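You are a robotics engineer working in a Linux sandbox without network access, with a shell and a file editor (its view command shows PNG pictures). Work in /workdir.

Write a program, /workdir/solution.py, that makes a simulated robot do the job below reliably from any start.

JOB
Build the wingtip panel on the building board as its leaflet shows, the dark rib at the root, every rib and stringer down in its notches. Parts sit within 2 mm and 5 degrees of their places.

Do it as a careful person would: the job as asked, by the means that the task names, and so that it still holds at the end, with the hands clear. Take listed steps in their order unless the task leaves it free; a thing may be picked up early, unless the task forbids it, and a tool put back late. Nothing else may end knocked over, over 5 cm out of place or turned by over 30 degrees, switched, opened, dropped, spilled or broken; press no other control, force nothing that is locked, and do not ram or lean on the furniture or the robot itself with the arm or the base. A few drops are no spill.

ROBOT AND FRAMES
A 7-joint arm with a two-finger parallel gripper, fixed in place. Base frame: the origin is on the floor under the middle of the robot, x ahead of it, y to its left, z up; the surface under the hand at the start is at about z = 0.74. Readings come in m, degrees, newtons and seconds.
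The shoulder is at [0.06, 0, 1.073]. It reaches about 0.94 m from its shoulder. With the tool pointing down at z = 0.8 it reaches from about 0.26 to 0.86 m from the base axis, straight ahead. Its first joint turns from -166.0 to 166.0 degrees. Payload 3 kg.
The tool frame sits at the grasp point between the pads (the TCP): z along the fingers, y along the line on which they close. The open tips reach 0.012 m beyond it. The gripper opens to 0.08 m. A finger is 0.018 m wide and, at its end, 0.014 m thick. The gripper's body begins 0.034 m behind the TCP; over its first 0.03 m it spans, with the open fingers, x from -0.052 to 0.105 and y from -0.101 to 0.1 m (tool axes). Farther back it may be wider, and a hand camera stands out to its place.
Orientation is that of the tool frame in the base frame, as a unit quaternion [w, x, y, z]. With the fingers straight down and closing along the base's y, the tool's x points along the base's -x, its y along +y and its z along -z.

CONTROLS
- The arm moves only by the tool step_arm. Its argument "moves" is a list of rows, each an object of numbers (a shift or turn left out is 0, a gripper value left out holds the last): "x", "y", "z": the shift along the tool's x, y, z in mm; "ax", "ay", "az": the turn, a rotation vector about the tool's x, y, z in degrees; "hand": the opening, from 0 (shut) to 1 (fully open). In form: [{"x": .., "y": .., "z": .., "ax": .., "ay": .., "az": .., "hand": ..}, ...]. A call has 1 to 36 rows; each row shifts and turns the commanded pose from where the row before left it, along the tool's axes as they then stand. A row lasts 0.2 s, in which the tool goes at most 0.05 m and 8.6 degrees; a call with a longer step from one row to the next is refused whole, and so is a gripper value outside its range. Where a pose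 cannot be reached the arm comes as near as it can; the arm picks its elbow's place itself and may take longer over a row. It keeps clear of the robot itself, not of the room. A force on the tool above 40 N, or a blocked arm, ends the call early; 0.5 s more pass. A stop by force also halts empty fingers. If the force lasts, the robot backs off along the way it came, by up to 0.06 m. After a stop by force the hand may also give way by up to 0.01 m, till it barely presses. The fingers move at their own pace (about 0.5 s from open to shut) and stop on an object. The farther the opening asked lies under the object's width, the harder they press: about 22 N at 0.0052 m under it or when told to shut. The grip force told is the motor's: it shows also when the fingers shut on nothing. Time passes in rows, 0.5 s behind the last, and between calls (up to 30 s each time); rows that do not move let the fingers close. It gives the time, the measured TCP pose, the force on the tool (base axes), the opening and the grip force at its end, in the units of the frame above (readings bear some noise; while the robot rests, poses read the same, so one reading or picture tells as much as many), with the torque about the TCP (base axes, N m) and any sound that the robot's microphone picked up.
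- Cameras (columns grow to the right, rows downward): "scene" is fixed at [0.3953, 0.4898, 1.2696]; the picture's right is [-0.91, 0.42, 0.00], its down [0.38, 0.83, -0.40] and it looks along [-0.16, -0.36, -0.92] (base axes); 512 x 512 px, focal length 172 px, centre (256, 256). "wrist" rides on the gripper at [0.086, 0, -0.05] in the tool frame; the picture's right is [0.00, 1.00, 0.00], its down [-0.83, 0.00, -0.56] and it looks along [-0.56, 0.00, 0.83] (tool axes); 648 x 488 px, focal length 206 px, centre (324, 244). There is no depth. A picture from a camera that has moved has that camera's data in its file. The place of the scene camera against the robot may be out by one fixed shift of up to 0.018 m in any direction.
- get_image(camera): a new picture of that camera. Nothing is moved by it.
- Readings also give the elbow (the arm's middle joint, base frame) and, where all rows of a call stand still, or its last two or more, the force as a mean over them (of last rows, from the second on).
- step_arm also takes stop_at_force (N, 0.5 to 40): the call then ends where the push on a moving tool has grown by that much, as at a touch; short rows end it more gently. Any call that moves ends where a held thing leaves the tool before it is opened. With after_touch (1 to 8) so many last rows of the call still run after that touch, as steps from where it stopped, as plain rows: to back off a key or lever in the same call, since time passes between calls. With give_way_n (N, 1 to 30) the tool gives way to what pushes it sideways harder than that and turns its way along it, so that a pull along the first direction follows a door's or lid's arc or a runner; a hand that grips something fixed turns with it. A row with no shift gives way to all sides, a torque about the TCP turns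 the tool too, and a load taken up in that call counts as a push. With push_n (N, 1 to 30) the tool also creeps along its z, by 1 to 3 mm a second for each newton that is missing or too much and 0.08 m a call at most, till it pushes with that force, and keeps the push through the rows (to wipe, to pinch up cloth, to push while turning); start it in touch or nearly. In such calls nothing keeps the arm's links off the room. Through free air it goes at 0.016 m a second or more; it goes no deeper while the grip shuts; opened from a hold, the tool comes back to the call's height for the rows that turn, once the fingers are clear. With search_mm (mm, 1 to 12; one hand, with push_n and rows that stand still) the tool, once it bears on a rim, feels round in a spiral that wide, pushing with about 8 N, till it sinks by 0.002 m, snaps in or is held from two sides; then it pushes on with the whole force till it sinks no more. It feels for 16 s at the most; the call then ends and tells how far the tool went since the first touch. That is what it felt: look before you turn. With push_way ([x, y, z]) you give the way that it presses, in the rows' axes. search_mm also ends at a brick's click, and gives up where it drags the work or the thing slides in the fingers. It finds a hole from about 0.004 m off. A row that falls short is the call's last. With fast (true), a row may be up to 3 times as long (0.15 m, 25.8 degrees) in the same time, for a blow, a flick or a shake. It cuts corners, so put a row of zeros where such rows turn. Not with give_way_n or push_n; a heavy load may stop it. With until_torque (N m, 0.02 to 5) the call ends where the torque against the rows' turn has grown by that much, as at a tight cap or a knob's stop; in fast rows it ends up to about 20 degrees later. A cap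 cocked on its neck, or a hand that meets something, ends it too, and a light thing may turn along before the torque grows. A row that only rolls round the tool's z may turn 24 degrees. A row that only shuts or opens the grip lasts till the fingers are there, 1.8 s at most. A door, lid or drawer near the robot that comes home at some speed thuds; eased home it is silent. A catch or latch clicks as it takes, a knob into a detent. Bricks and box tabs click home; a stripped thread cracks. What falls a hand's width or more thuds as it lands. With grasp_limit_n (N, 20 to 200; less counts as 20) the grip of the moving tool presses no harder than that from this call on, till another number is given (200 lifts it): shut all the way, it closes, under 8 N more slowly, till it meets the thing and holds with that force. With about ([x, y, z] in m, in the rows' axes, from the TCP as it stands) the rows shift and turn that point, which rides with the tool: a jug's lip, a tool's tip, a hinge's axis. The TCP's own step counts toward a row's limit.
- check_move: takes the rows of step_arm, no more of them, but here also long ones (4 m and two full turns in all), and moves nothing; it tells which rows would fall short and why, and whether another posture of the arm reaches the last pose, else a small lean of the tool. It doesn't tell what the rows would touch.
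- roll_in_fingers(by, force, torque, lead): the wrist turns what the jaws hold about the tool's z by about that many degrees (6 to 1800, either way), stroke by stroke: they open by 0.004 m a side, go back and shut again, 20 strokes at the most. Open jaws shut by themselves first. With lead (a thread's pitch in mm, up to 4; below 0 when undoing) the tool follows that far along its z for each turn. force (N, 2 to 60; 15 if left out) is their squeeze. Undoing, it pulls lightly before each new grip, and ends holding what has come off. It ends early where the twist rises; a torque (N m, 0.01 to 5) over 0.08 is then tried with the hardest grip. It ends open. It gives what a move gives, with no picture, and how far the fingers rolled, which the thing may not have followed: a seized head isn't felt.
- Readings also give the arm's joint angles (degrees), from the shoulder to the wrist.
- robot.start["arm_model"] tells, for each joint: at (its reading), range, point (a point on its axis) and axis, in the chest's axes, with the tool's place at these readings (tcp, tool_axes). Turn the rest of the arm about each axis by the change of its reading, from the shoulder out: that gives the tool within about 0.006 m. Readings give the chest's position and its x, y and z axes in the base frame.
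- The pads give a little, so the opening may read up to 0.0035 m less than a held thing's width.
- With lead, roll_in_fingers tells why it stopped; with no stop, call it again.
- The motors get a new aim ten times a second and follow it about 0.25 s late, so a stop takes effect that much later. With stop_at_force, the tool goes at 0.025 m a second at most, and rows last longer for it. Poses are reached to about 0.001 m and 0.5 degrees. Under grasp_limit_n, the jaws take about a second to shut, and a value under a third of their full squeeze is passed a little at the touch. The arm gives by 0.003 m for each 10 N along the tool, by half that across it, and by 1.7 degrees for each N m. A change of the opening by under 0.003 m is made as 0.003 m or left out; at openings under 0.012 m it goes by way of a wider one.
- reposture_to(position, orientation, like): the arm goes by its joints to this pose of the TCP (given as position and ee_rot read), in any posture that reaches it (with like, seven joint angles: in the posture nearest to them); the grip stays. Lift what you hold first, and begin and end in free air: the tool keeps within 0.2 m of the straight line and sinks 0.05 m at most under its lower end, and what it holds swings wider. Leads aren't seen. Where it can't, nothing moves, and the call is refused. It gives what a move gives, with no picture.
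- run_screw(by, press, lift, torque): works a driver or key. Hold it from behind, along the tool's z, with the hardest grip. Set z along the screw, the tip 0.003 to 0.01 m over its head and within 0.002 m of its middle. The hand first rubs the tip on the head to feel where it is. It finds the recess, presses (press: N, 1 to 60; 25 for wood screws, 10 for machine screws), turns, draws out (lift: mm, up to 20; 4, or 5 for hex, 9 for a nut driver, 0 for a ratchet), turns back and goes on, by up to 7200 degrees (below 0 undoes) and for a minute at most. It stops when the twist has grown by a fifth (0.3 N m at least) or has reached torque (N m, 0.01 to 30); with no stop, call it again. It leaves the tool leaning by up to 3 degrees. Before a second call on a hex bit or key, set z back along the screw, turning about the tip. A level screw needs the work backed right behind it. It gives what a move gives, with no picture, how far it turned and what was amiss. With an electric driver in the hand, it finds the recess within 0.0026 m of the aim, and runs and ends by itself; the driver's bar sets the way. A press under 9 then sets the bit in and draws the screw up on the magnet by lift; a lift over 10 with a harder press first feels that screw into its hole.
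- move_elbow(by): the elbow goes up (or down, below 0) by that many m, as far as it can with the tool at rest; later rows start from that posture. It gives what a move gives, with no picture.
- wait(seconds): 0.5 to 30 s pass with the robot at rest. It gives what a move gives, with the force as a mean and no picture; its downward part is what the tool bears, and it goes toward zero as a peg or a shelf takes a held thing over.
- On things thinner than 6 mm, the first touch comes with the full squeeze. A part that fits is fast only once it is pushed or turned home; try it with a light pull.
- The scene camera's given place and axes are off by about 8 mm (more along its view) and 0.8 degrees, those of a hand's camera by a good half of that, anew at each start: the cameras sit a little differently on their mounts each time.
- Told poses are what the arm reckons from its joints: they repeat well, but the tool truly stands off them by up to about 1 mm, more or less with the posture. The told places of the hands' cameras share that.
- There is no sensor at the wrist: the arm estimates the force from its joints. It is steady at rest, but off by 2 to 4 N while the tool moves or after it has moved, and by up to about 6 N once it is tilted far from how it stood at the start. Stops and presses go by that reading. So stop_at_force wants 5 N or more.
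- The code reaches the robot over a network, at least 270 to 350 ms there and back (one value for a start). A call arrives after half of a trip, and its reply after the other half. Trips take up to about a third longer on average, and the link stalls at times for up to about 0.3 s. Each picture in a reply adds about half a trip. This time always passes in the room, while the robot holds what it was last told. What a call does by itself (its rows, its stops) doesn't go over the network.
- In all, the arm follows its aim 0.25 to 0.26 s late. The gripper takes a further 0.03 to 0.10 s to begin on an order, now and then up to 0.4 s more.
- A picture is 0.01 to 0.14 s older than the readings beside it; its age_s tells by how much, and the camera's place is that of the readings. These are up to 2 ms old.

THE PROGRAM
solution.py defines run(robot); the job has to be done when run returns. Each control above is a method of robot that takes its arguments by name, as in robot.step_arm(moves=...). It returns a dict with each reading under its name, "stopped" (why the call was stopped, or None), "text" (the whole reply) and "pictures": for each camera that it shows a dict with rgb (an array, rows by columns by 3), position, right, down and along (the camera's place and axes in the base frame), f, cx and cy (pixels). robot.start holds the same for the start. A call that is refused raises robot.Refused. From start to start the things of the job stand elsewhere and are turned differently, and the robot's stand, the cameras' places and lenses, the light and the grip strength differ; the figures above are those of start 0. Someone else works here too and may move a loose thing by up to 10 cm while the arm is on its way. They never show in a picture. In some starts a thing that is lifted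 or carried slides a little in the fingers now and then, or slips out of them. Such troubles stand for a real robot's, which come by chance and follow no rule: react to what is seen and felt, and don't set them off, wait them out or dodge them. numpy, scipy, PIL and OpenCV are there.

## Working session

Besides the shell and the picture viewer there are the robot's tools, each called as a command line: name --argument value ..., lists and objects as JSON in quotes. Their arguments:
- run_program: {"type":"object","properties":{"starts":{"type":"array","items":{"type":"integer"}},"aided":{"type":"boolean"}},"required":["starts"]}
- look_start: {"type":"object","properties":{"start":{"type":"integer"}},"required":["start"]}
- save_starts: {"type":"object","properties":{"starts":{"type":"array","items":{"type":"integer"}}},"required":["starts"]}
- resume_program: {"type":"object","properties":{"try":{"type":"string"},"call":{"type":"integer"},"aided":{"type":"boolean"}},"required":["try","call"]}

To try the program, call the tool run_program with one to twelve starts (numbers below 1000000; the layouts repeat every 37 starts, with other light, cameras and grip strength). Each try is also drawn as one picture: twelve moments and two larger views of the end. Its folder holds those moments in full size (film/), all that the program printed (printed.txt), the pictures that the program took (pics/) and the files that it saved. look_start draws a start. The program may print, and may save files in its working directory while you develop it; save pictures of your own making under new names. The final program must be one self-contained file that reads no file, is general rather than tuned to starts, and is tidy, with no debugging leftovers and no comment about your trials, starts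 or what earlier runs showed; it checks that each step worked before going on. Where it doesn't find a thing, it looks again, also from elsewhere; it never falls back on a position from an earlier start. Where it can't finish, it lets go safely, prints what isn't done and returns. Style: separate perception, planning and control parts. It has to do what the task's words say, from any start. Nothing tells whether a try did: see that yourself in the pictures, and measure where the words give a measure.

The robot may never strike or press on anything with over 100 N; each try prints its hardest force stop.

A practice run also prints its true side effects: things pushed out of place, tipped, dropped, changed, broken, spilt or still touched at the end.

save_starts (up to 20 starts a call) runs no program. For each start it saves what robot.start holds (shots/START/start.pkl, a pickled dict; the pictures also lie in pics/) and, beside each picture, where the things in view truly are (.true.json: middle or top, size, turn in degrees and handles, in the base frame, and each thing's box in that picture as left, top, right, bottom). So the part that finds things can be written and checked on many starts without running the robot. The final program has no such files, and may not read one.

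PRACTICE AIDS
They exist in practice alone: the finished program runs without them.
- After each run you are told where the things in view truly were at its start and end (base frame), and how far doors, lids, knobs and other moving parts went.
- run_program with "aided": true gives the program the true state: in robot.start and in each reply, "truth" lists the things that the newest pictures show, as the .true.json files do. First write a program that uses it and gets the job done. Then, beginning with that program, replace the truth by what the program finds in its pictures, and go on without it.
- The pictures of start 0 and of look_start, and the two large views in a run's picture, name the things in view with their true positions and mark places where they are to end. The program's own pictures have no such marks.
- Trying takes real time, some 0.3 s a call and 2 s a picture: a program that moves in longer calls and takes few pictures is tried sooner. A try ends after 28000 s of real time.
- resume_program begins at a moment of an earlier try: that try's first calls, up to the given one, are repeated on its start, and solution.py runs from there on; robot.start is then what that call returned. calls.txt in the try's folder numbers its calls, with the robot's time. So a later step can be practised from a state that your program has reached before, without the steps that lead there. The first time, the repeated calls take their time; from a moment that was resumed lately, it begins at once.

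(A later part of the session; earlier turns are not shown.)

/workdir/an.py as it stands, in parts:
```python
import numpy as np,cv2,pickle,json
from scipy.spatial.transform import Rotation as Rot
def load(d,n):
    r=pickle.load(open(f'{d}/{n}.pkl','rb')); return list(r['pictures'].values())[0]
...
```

View /workdir/v/a.png

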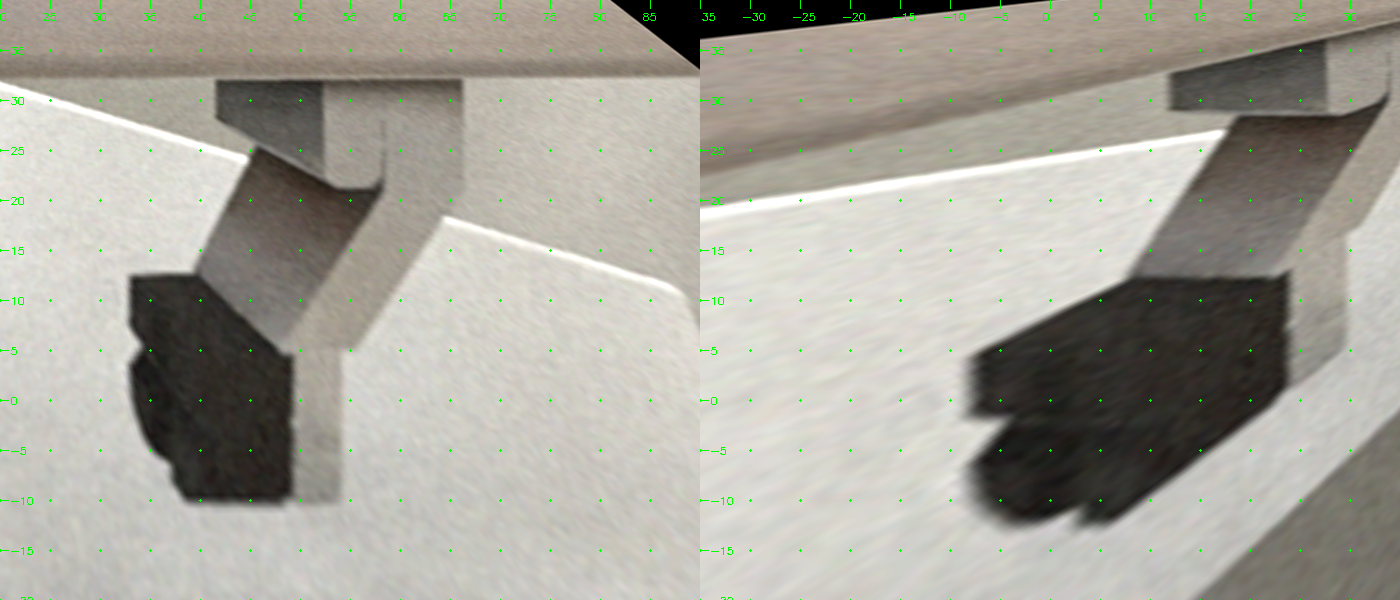

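```bash
cd /workdir; cat > dev/a_geometry.py <<'E'
"""Builds the wingtip panel on its building board.

Lengths are in mm and angles in degrees, except at the robot's interface.  A pose is a
4 x 4 matrix.  A part's frame has its origin in the middle of its foot, x along its length
and z up.  The board's frame lies in the plan, x from root to tip, y toward the leading edge.
"""
import itertools
from dataclasses import dataclass, field

import cv2
import numpy as np
from scipy.spatial.transform import Rotation

# ======================================================================================
# Geometry
# ======================================================================================


def pose(x=0.0, y=0.0, z=0.0, roll=0.0, pitch=0.0, yaw=0.0):
    T = np.eye(4)
    T[:3, :3] = Rotation.from_euler("ZYX", [yaw, pitch, roll], degrees=True).as_matrix()
    T[:3, 3] = x, y, z
    return T


def from_step(step):
    """The pose for a shift and a rotation vector."""
    T = np.eye(4)
    T[:3, :3] = Rotation.from_rotvec(np.asarray(step[3:], float), degrees=True).as_matrix()
    T[:3, 3] = step[:3]
    return T


def to_step(T):
    return np.r_[T[:3, 3], Rotation.from_matrix(T[:3, :3]).as_rotvec(degrees=True)]


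def inv(T):
    out = np.eye(4)
    out[:3, :3] = T[:3, :3].T
    out[:3, 3] = -T[:3, :3].T @ T[:3, 3]
    return out


def apply(T, points):
    return np.asarray(points, float) @ T[:3, :3].T + T[:3, 3]


def frame(axes, origin):
    """The pose whose axes are nearest to the given three."""
    u, _, vt = np.linalg.svd(np.column_stack(axes))
    T = np.eye(4)
    T[:3, :3], T[:3, 3] = u @ vt, origin
    return T


def shifted(T, x=0.0, y=0.0, z=0.0):
    """T moved along the base's axes."""
    return pose(x, y, z) @ T


def unit(v):
    return v / np.maximum(np.linalg.norm(v, axis=-1, keepdims=True), 1e-9)


def wrap(angle):
    return (angle + 180.0) % 360.0 - 180.0


def yaw_of(T):
    return float(np.degrees(np.arctan2(T[1, 0], T[0, 0])))


def rectangle(a0, a1, b0, b1):
    return [(a0, b0), (a1, b0), (a1, b1), (a0, b1)]


class Prism:
    """An outline in one coordinate plane ("xy", "xz" or "yz"), drawn out along the third axis."""

    def __init__(self, plane, outline, low, high, holes=()):
        self.plane = ["xyz".index(c) for c in plane]
        self.axis = 3 - sum(self.plane)
        self.low, self.high = low, high
        self.loops = [self._wound(outline, 1)] + [self._wound(h, -1) for h in holes]
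        self.starts = np.vstack(self.loops)
        self.sides = np.vstack([np.roll(p, -1, 0) - p for p in self.loops])
        self.corners = np.vstack([self._lift(self.loops[0], h) for h in (low, high)])
        self.box = self.corners.min(0), self.corners.max(0)

    @staticmethod
    def _wound(points, sign):
        p = np.array(points, float)
        q = np.roll(p, -1, 0)
        return p if sign * np.sum(p[:, 0] * q[:, 1] - p[:, 1] * q[:, 0]) > 0 else p[::-1]

    def _lift(self, flat, height):
        out = np.zeros(np.shape(flat)[:-1] + (3,))
        out[..., self.plane], out[..., self.axis] = flat, height
        return out

    def edges(self):
        """Each edge as its two ends and the normals of the faces that meet in it."""
        for loop in self.loops:
            side = unit(np.roll(loop, -1, 0) - loop)
            normals = self._lift(np.column_stack([side[:, 1], -side[:, 0]]), 0.0)
            for i, corner in enumerate(loop):
                following = loop[(i + 1) % len(loop)]
                yield self._lift(corner, self.low), self._lift(corner, self.high), normals[i - 1], normals[i]
                for height, sign in ((self.low, -1.0), (self.high, 1.0)):
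                    cap = self._lift([0, 0], sign)
                    yield self._lift(corner, height), self._lift(following, height), normals[i], cap

    def _encloses(self, flat):
        rel = flat[:, None] - self.starts
        with np.errstate(divide="ignore", invalid="ignore"):
            share = rel[..., 1] / self.sides[:, 1]
            spans = (rel[..., 1] >= 0) != (rel[..., 1] >= self.sides[:, 1])
            return np.sum(spans & (share * self.sides[:, 0] > rel[..., 0]), 1) % 2 == 1

    def contains(self, points):
        height = points[:, self.axis]
        return (height > self.low) & (height < self.high) & self._encloses(points[:, self.plane])

    def blocks(self, eye, points):
        """Which of the straight ways from the eye to the points pass through it."""
        way = points - eye
        way[np.abs(way) < 1e-9] = 1e-9
        a, b = (self.box[0] - eye) / way, (self.box[1] - eye) / way
        enter, leave = np.minimum(a, b).max(1).clip(0, None), np.maximum(a, b).min(1).clip(None, 1)
        hit = leave > enter
        if hit.any():
            start = (eye + way[hit] * (enter[hit, None] + 1e-6))[:, self.plane]
            run = (way[hit] * (leave - enter)[hit, None])[:, None, self.plane]
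            rel = self.starts - start[:, None]
            with np.errstate(divide="ignore", invalid="ignore"):
                det = run[..., 0] * self.sides[:, 1] - run[..., 1] * self.sides[:, 0]
                s = (rel[..., 0] * self.sides[:, 1] - rel[..., 1] * self.sides[:, 0]) / det
                t = (rel[..., 0] * run[..., 1] - rel[..., 1] * run[..., 0]) / det
            hit[hit] = ((s > 0) & (s < 1) & (t >= 0) & (t <= 1)).any(1) | self._encloses(start)
        return hit


def block(x0, x1, y0, y1, z0, z1):
    return Prism("xy", rectangle(x0, x1, y0, y1), z0, z1)


class Shape:
    """A union of prisms, with sample points along its edges and along lines printed on it."""

    SPACING = 2.0

    def __init__(self, prisms, borders=(), lines=()):
        self.prisms = prisms
        self.corners = np.vstack([p.corners for p in prisms])
        self.low, self.high = self.corners.min(0), self.corners.max(0)
        up = np.array([0.0, 0.0, 1.0])
        rows = [self._along(*edge, 0) for p in prisms for edge in p.edges()]
        rows += [self._along(a, b, up, up, kind) for kind, marks in ((1, borders), (2, lines)) for a, b in marks]
        rows = np.vstack(rows)
        point, first, second = rows[:, 0:3], rows[:, 6:9], rows[:, 9:12]
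        inward_first, inward_second = (unit(a * np.sum(a * b, 1, keepdims=True) - b)
                                       for a, b in ((first, second), (second, first)))
        covered = (self.contains(point + 0.1 * first + 0.03 * inward_first)
                   | self.contains(point + 0.1 * second + 0.03 * inward_second))
        rows = rows[~covered]
        self.points, self.tangents = rows[:, 0:3], rows[:, 3:6]
        self.normals = rows[:, 6:9], rows[:, 9:12]
        self.lengths, self.is_line = rows[:, 12], rows[:, 13] == 2
        self.is_sharp = (rows[:, 13] > 0) | (np.sum(self.normals[0] * self.normals[1], 1) < 0.5)

    def _along(self, a, b, first, second, kind):
        a, b = np.asarray(a, float), np.asarray(b, float)
        length = np.linalg.norm(b - a)
        count = int(round(length / self.SPACING)) if length > 1.5 else 0
        points = a + np.outer((np.arange(count) + 0.5) / max(count, 1), b - a)
        rest = np.r_[unit(b - a), first, second, length / max(count, 1), kind]
        return np.hstack([points, np.tile(rest, (count, 1))])

    def contains(self, points):
        return np.any([p.contains(points) for p in self.prisms], 0)

    def blocks(self, eye, points):
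        return np.any([p.blocks(eye, points) for p in self.prisms], 0)


@dataclass(eq=False)
class Body:
    shape: Shape
    pose: np.ndarray

    def moved(self, T):
        return Body(self.shape, T @ self.pose)

E
cat > dev/b_models.py <<'E'

# ======================================================================================
# The kit, the furniture of the job and the gripper
# ======================================================================================

STATIONS = (-140.0, -84.0, -28.0, 28.0, 84.0, 140.0)
HALF_SPAN, HALF_CHORD = 158.0, 71.5
NOTCH = 4.6
TABLE_Z = 740.0
BOARD_THICKNESS, BRACKET_HEIGHT, REST_HEIGHT, RACK_FLOOR = 16.0, 9.0, 14.0, 8.0
LANES = {"trailing edge": (-72.5, 22.0), "spar": (21.5, 6.0), "leading edge": (75.5, 16.0)}
RACK_SLOTS = (-85.0, -51.0, -17.0, 17.0, 51.0, 85.0)


def notched_strip(whole, notched):
    cuts = [-HALF_SPAN] + [x + side * NOTCH / 2 for x in STATIONS for side in (-1, 1)] + [HALF_SPAN]
    return Shape([whole] + [Prism("yz", notched, a, b) for a, b in zip(cuts[::2], cuts[1::2])])


def leading_edge_shape():
    nose = [(-1, 0), (4.3, 0), (7, 2), (8, 6), (7, 10.5), (3.5, 14), (-1, 16.5)]
    return notched_strip(Prism("yz", nose, -HALF_SPAN, HALF_SPAN), [(-8, 0), (-1, 0), (-1, 16.5), (-8, 18.5)])


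def trailing_edge_shape():
    tail = [(-11, 0), (3, 0), (3, 8.5), (-11, 4.2)]
    return notched_strip(Prism("yz", tail, -HALF_SPAN, HALF_SPAN), [(3, 0), (11, 0), (11, 11), (3, 8.5)])


def spar_shape():
    return notched_strip(block(-HALF_SPAN, HALF_SPAN, -3, 3, 0, 11), rectangle(-3, 3, 11, 22))


def rib_shape():
    outline = [(-71.5, 0), (-71.5, 8.6), (-24.6, 21.2), (-24.2, 20.5), (-24.2, 16), (-17.8, 16), (-17.8, 22.3), (-17.2, 23.2), (2, 28), (23, 29.8),
               (39.7, 28.8), (40.5, 28), (40.5, 21.9), (46.9, 21.9), (46.9, 25.8), (47.7, 26.6), (58.5, 23.5), (71.5, 16.3), (71.5, 0),
               (22.3, 0), (22.3, 11), (15.7, 11), (15.7, 0)]
    turn = np.radians(np.arange(0, 360, 30))
    holes = [np.column_stack([x + r * np.cos(turn), z + r * np.sin(turn)])
             for x, z, r in ((-37, 9.3, 3.7), (-1.4, 13, 6.8), (31.7, 12.8, 4.7))]
    return Shape([Prism("xz", outline, -2, 2, holes)])


def board_shape():
    prisms, lines = [block(-180, 180, -105, 105, -BOARD_THICKNESS, 0)], []
    for middle, width in LANES.values():
        gap, out = width / 2 + 0.4, width / 2 + 6.4
        bracket = [(147.3, gap), (147.3, out), (169.5, out), (169.5, -out),
                   (147.3, -out), (147.3, -gap), (158.5, -gap), (158.5, gap)]
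        prisms += [Prism("xy", [(end * x, middle + y) for x, y in bracket], 0, BRACKET_HEIGHT) for end in (-1, 1)]
        lines += [((-145, y, 0), (145, y, 0)) for y in (middle - width / 2, middle + width / 2)]
    lines += [((x + side, -68, 0), (x + side, 73, 0)) for x in STATIONS for side in (-2, 2)]
    paper = [(x, y, 0) for x, y in rectangle(-177, 177, -102, 102)]
    return Shape(prisms, borders=list(zip(paper, paper[1:] + paper[:1])), lines=lines)


def rack_shape():
    """The ribs lie along its x."""
    prisms = [block(-81, 81, -100, 100, 0, RACK_FLOOR)]
    prisms += [block(x - 2, x + 2, -100, 100, RACK_FLOOR, 14) for x in (-79, 79)]
    return Shape(prisms)


def rest_shape():
    rails = [block(x - 10, x + 10, -95, 95, 0, REST_HEIGHT) for x in (-114, 114)]
    return Shape(rails + [block(-104, 104, -8, 8, 0, 6)])


def gripper_bodies(tool, opening):
    return [Body(FINGER, tool @ pose(yaw=turn) @ pose(y=opening / 2)) for turn in (0, 180)] + [Body(PALM, tool)]


LEADING_EDGE, TRAILING_EDGE, SPAR, RIB = leading_edge_shape(), trailing_edge_shape(), spar_shape(), rib_shape()
STRINGER = Shape([block(-HALF_SPAN, HALF_SPAN, -3, 3, 0, 6)])
BOARD, RACK, REST = board_shape(), rack_shape(), rest_shape()
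FINGER = Shape([Prism("yz", [(-0.7, 13), (15.5, 13), (15.5, -4), (28, -20), (28, -36), (9, -36), (9, -20),
                             (6, -7), (-0.7, -7)], -10.5, 10.5)])
PALM = Shape([block(-30, 30, -101, 101, -60, -35)])

E
cat > dev/c_fit.py <<'E'

# ======================================================================================
# Perception: fitting shapes to the edges in pictures
# ======================================================================================


class View:
    """A picture, with the camera's pose as told and as corrected."""

    def __init__(self, picture, correction=np.eye(4), gripper=()):
        self.rgb = cv2.GaussianBlur(picture["rgb"].astype(np.float32), (0, 0), 0.6)
        self.size = np.array(self.rgb.shape[1::-1])
        self.focal = picture["f"]
        self.centre = np.array([picture["cx"], picture["cy"]]) - 0.5
        self.told = frame([picture[k] for k in ("right", "down", "along")], 1000 * np.asarray(picture["position"]))
        self.pose = self.told @ correction
        self.gripper = list(gripper)

    def project(self, points):
        """The pixels and depths of points in the base frame."""
        local = apply(inv(self.pose), points)
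        return self.focal * local[..., :2] / np.maximum(local[..., 2:], 1.0) + self.centre, local[..., 2]

    def colours(self, pixels):
        flat = np.clip(pixels, -9, 9999).reshape(len(pixels), -1, 2).astype(np.float32)
        values = cv2.remap(self.rgb, flat[..., 0], flat[..., 1], cv2.INTER_LINEAR, borderMode=cv2.BORDER_REPLICATE)
        return values.reshape(pixels.shape[:-1] + (3,))

    def sees(self, points, bodies=(), margin=4):
        """Which points are in the picture and hidden by neither the gripper nor the bodies."""
        pixels, depth = self.project(points)
        seen = (depth > 10) & np.all((pixels > margin) & (pixels < self.size - 1 - margin), 1)
        for body in self.gripper + list(bodies):
            if seen.any():
                back = inv(body.pose)
                seen[seen] = ~body.shape.blocks(apply(back, self.pose[:3, 3]), apply(back, points[seen]))
        return seen


class Outline:
    """The edge samples of some bodies that one view shows, and where the picture has edges near them."""

    CROWDED = 2.6

    def __init__(self, view, bodies, others):
        self.view = view
        parts = [self._facing(b) for b in bodies]
        points, tangents, lifted, lengths, is_line, is_rim = (np.concatenate(c) for c in zip(*parts))
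        pixels, _ = view.project(points)
        run = (view.project(points + 0.1 * tangents)[0] - pixels) / 0.1
        extent = np.linalg.norm(run, axis=1) * lengths
        keep = np.diff(np.floor(np.cumsum(np.minimum(extent / 2.5, 1.0))), prepend=0) > 0
        keep[keep] = view.sees(lifted[keep], list(bodies) + list(others))
        self.points, self.is_line, self.pixels = points[keep], is_line[keep], pixels[keep]
        self.along = unit(run[keep])
        self.across = self.along[:, ::-1] * [-1, 1]
        self.weights = self._uncrowded(np.maximum(extent[keep], 2.5), is_rim[keep]) * np.where(is_rim[keep], 1.0, 0.5)

    def _facing(self, body):
        shape, turn = body.shape, body.pose[:3, :3]
        to_eye = unit(apply(inv(body.pose), self.view.pose[:3, 3]) - shape.points)
        first, second = (np.sum(n * to_eye, 1) > 0 for n in shape.normals)
        keep = (first != second) | (first & shape.is_sharp)
        lifted = shape.points + 0.05 * (shape.normals[0] + shape.normals[1]) + 0.2 * to_eye
        return (apply(body.pose, shape.points[keep]), shape.tangents[keep] @ turn.T, apply(body.pose, lifted[keep]),
                shape.lengths[keep], shape.is_line[keep], ((first != second) | shape.is_line)[keep])

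    def _uncrowded(self, extent, is_rim):
        """Weights that fall where another edge runs so close by that the two blur into one."""
        weights = np.ones(len(self.pixels))
        pairs = cKDTree(self.pixels).query_pairs(7.0, output_type="ndarray") if len(weights) else np.zeros((0, 2), int)
        i, j = np.vstack([pairs, pairs[:, ::-1]]).T
        offset = self.pixels[j] - self.pixels[i]
        gap = np.abs(np.sum(offset * self.across[i], 1))
        beside = np.abs(np.sum(offset * self.along[i], 1)) < 0.6 * extent[j] + 0.5
        close = beside & (gap > 0.3) & (gap < self.CROWDED) & (np.abs(np.sum(self.along[i] * self.along[j], 1)) > 0.9)
        np.minimum.at(weights, i[close], np.where(is_rim[i[close]], 0.25, 0.05))
        return weights

    def __len__(self):
        return len(self.points)

    def scan(self, reach):
        """Reads how strong an edge or printed line is at each half pixel across the samples."""
        steps = np.arange(-reach - 2, reach + 2.25, 0.5)
        line = self.pixels[:, None] + steps[:, None] * self.across[:, None]
        profile = sum(self.view.colours(line + k * self.along[:, None]) for k in (-1, 0, 1)) / 3
        edge = np.linalg.norm(profile[:, 5:-3] - profile[:, 3:-5], axis=2)
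        grey = profile.sum(2) / np.sqrt(3)
        dip = np.minimum(grey[:, 8:], grey[:, :-8]) - grey[:, 4:-4]
        bend = (grey[:, 7:-1] + grey[:, 1:-7]) / 2 - grey[:, 4:-4]
        self.steps = steps[4:-4]
        self.strength = np.where(self.is_line[:, None], np.minimum(bend, 2.5 * dip).clip(0, None), edge)

    def nearest(self, spread):
        """Each sample's offset to its likeliest edge, in pixels, and how far to trust that."""
        left, middle, right = self.strength[:, :-2], self.strength[:, 1:-1], self.strength[:, 2:]
        score = np.sqrt(middle) * np.exp(-0.5 * (self.steps[1:-1] / spread) ** 2)
        score *= (middle >= left) & (middle > right) & (middle > 3.0)
        rows, best = np.arange(len(self)), score.argmax(1)
        left, middle, right = left[rows, best], middle[rows, best], right[rows, best]
        offset = self.steps[1:-1][best] + 0.25 * (right - left) / np.maximum(2 * middle - left - right, 1e-6)
        found = score[rows, best] > 0
        return np.where(found, offset, 0.0), found * middle ** 2 / (middle ** 2 + 7.0 ** 2)

    def rates(self, T):
        """How far each sample moves across its edge for a step of the bodies in the frame T."""
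        local = apply(inv(self.view.pose), self.points)
        slope = np.column_stack([self.across, -np.sum(self.across * local[:, :2], 1) / local[:, 2]])
        slope = (self.view.focal / local[:, 2:] * slope) @ self.view.pose[:3, :3].T @ T[:3, :3]
        return np.hstack([slope, np.radians(np.cross(apply(inv(T), self.points), slope))])


@dataclass
class Fit:
    pose: np.ndarray
    support: float = 0.0
    lengthwise: float = 0.0
    samples: float = 0.0
    information: np.ndarray = field(default_factory=lambda: np.zeros((6, 6)))


def slide(outlines, T, axes, spans):
    """The step along the given axes, within their spans, that lays the samples best on edges."""
    rates = np.vstack([o.rates(T)[:, axes] for o in outlines])
    weights = np.concatenate([o.weights for o in outlines])
    strength = np.vstack([o.strength for o in outlines])
    worth = (strength / (strength + 12.0)).astype(np.float32)
    worth = np.pad(worth - np.median(worth, axis=1, keepdims=True), ((0, 0), (1, 1)))
    typical = np.maximum(np.percentile(np.abs(rates), 90, axis=0), 1e-3)
    grids = [np.linspace(-s, s, 2 * int(np.clip(s * r / 0.7, 1, 60 / len(axes) ** 1.5)) + 1)
             for s, r in zip(spans, typical)]
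    steps = np.array(list(itertools.product(*grids)))
    index = np.clip(np.rint(2 * rates @ steps.T).astype(int) + worth.shape[1] // 2, 0, worth.shape[1] - 1)
    score = weights @ np.take_along_axis(worth, index, 1)
    score -= 0.02 * np.ptp(score) * np.sum((steps / spans) ** 2, 1)
    step = np.zeros(6)
    step[axes] = steps[score.argmax()]
    return step


def fit(views, bodies, leeway, others=(), search=(), expected=None, rounds=(3.0, 1.5, 1.0)):
    """Moves the bodies as one until their edges lie on the pictures' edges; gives the first body's pose.

    leeway: how far that pose may be off the expected one, for each axis of a step.
    search: pairs of axes and spans to be tried exhaustively first, one after another.
    """
    T = bodies[0].pose
    expected = T if expected is None else expected
    stiffness = np.diag(1.0 / np.square(leeway))

    def outlines_at(T, reach):
        placed = [b.moved(T @ inv(bodies[0].pose)) for b in bodies]
        found = [o for o in (Outline(v, placed, others) for v in views) if len(o) > 3]
        for o in found:
            o.scan(reach)
        return found

    for axes, spans in search:
        outlines = outlines_at(T, 24)
        if outlines:
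            T = T @ from_step(slide(outlines, T, list(axes), np.array(spans, float)))
    result = Fit(T)
    for spread in rounds:
        outlines = outlines_at(T, int(2 * spread + 1))
        if not outlines:
            return Fit(T)
        rates = np.vstack([o.rates(T) for o in outlines])
        weights = np.concatenate([o.weights for o in outlines])
        offsets, trust = np.hstack([o.nearest(spread) for o in outlines])
        astray, step = to_step(inv(expected) @ T), np.zeros(6)
        for scale in spread * np.array([1.0, 0.6, 0.4, 0.4]):
            w = weights * trust / (1 + ((offsets - rates @ step) / scale) ** 2) ** 2 / PIXEL_NOISE ** 2
            information = rates.T @ (rates * w[:, None])
            step = np.linalg.solve(information + stiffness, rates.T @ (w * offsets) - stiffness @ astray)
        T = T @ from_step(step)
        met = weights * (trust > 0.25) * np.exp(-0.5 * ((offsets - rates @ step) / 0.7) ** 2)
        crosswise = np.abs(rates[:, 0]) > 0.3 * np.linalg.norm(rates[:, :3], axis=1)
        result = Fit(T, met.sum() / weights.sum(), met[crosswise].sum() / (weights[crosswise].sum() + 1.0),
                     weights.sum(), information)
    return result

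E
sed -i 's/^from scipy.spatial.transform import Rotation/from scipy.spatial import cKDTree\nfrom scipy.spatial.transform import Rotation/' dev/a_geometry.py
sed -i 's/^class View:/PIXEL_NOISE = 0.8\n\n\nclass View:/' dev/c_fit.py
cat > lib.py <<'E'
import glob,pickle,json,time,sys
src=''.join(open(f).read() for f in sorted(glob.glob('/workdir/dev/[a-z]_*.py')))
open('/workdir/v/_all.py','w').write(src)
exec(compile(src,'/workdir/v/_all.py','exec'))
np.set_printoptions(suppress=True,linewidth=200,precision=2)
def loadpic(d,n):
    return list(pickle.load(open(f'{d}/{n}.pkl','rb'))['pictures'].values())[0]
def draw(view,groups,sc=2,crop=None,gain=1.3,others=()):
    im=cv2.resize(np.clip(view.rgb[...,::-1]*gain,0,255).astype(np.uint8),None,fx=sc,fy=sc,interpolation=cv2.INTER_CUBIC)
    allb=list(groups)+list(others)
    for b in groups:
        o=Outline(view,[b],[x for x in allb if x is not b])
        if len(o)==0: continue
        o.scan(3); off,tr=o.nearest(1.0)
        for p,w,f,t in zip(o.pixels,o.weights,off,tr):
            c=(255,128,0) if w<0.2 else (0,255,0) if t>0.25 and abs(f)<0.7 else (0,0,255)
            cv2.circle(im,tuple(int(x) for x in np.rint(((p+0.5)*sc-0.5)*16)),12,c,-1,cv2.LINE_AA,4)
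    if crop: im=im[int(crop[1]*sc):int(crop[3]*sc),int(crop[0]*sc):int(crop[2]*sc)]
    return im
def tile(ims,cols,name='/workdir/v/a.png'):
    h=max(i.shape[0] for i in ims); w=max(i.shape[1] for i in ims)
    ims=[np.pad(i,((0,h-i.shape[0]),(0,w-i.shape[1]),(0,0))) for i in ims]
    while len(ims)%cols: ims.append(np.zeros_like(ims[0]))
    cv2.imwrite(name,np.vstack([np.hstack(ims[k:k+cols]) for k in range(0,len(ims),cols)]))
E
cat > t1.py <<'E'
from lib import *
s=pickle.load(open('shots/1/start.pkl','rb')); m=s['arm_model']
tool0=frame(list((np.array(s['chest axes']).T@np.array(m['tool_axes']).T).T),1000*np.array(s['position']))
MOUNT=inv(tool0)@View(s['pictures']['wrist']).told
CAL=from_step([-0.5,-2.3,-1.6,0.29,-0.41,0.14])
def V(d,n):
    v=View(loadpic(f'runs/00{d}_start1',f'p{n:02d}'),CAL); v.gripper=gripper_bodies(v.told@inv(MOUNT),80); return v
if __name__=='__main__':
    B=Body(BOARD,pose(361,396.6,756,yaw=-39))
    ims=[]
    for d,n in ((5,0),(6,3)):
        v=V(d,n); t=time.time(); f=fit([v],[B],[5,5,5,1,1,1]); print(to_step(inv(B.pose)@f.pose),f.support,f.lengthwise,f.samples,time.time()-t)
        ims.append(draw(v,[Body(BOARD,f.pose)],1.5))
    H=pose(119.5,656,740,yaw=14)
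    ribs=[Body(RIB,H@pose(y=y,z=8)) for y in RACK_SLOTS]
    v=V(5,9); t=time.time(); f=fit([v],ribs,[5,5,5,1,1,2],search=[((1,5),(4,2)),((0,),(4,))]); print(to_step(inv(ribs[0].pose)@f.pose),f.support,f.lengthwise,f.samples,time.time()-t)
    M=f.pose@inv(ribs[0].pose)
    ims.append(draw(v,[r.moved(M) for r in ribs]+[Body(RACK,M@H)],3,(162,70,486,314)))
    v=V(5,15); bs=[]
    for sh,x,y in((LEADING_EDGE,536,181),(TRAILING_EDGE,573,156),(STRINGER,607,134),(STRINGER,634,116)):
        b=Body(sh,pose(x,y,754,yaw=56)); f=fit([v],[b],[5,5,2,1,1,2],search=[((1,5),(4,2)),((0,),(4,))]); print(to_step(inv(b.pose)@f.pose),f.support,f.lengthwise,f.samples); bs.append(Body(sh,f.pose))
    ims.append(draw(v,bs+[Body(REST,pose(598,140,740,yaw=56))],2.2,(110,50,552,380)))
    tile(ims,2)
E
python3 t1.py
```

```text
[ 0.    0.14  0.08 -0.06 -0.04  0.04] 0.7184997355478976 0.7996018779236997 1985.1 0.05873680114746094
[ 0.23 -0.01  2.6   0.2   1.08  0.01] 0.7268892876055695 0.7868707055674995 472.5 0.016750574111938477
[-1.21  0.41  0.39 -0.24  0.01 -0.4 ] 0.814080812736871 0.7195889810655384 1025.925 0.10466217994689941
[ 0.74  1.74  0.47  0.99 -0.2   0.38] 0.8409454512038746 0.8248840686146499 457.75
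[ 1.15  1.28  0.42 -1.   -0.15  0.37] 0.7269694789407098 0.8373552487643102 509.50000000000006
[ 0.39  1.71  0.17 -0.08 -0.17  0.44] 0.8197917696457405 0.6268860343110827 211.775
[ 0.94  1.1   0.14 -0.51 -0.06  0.34] 0.8219396160925071 0.5667998030377178 285.0
```

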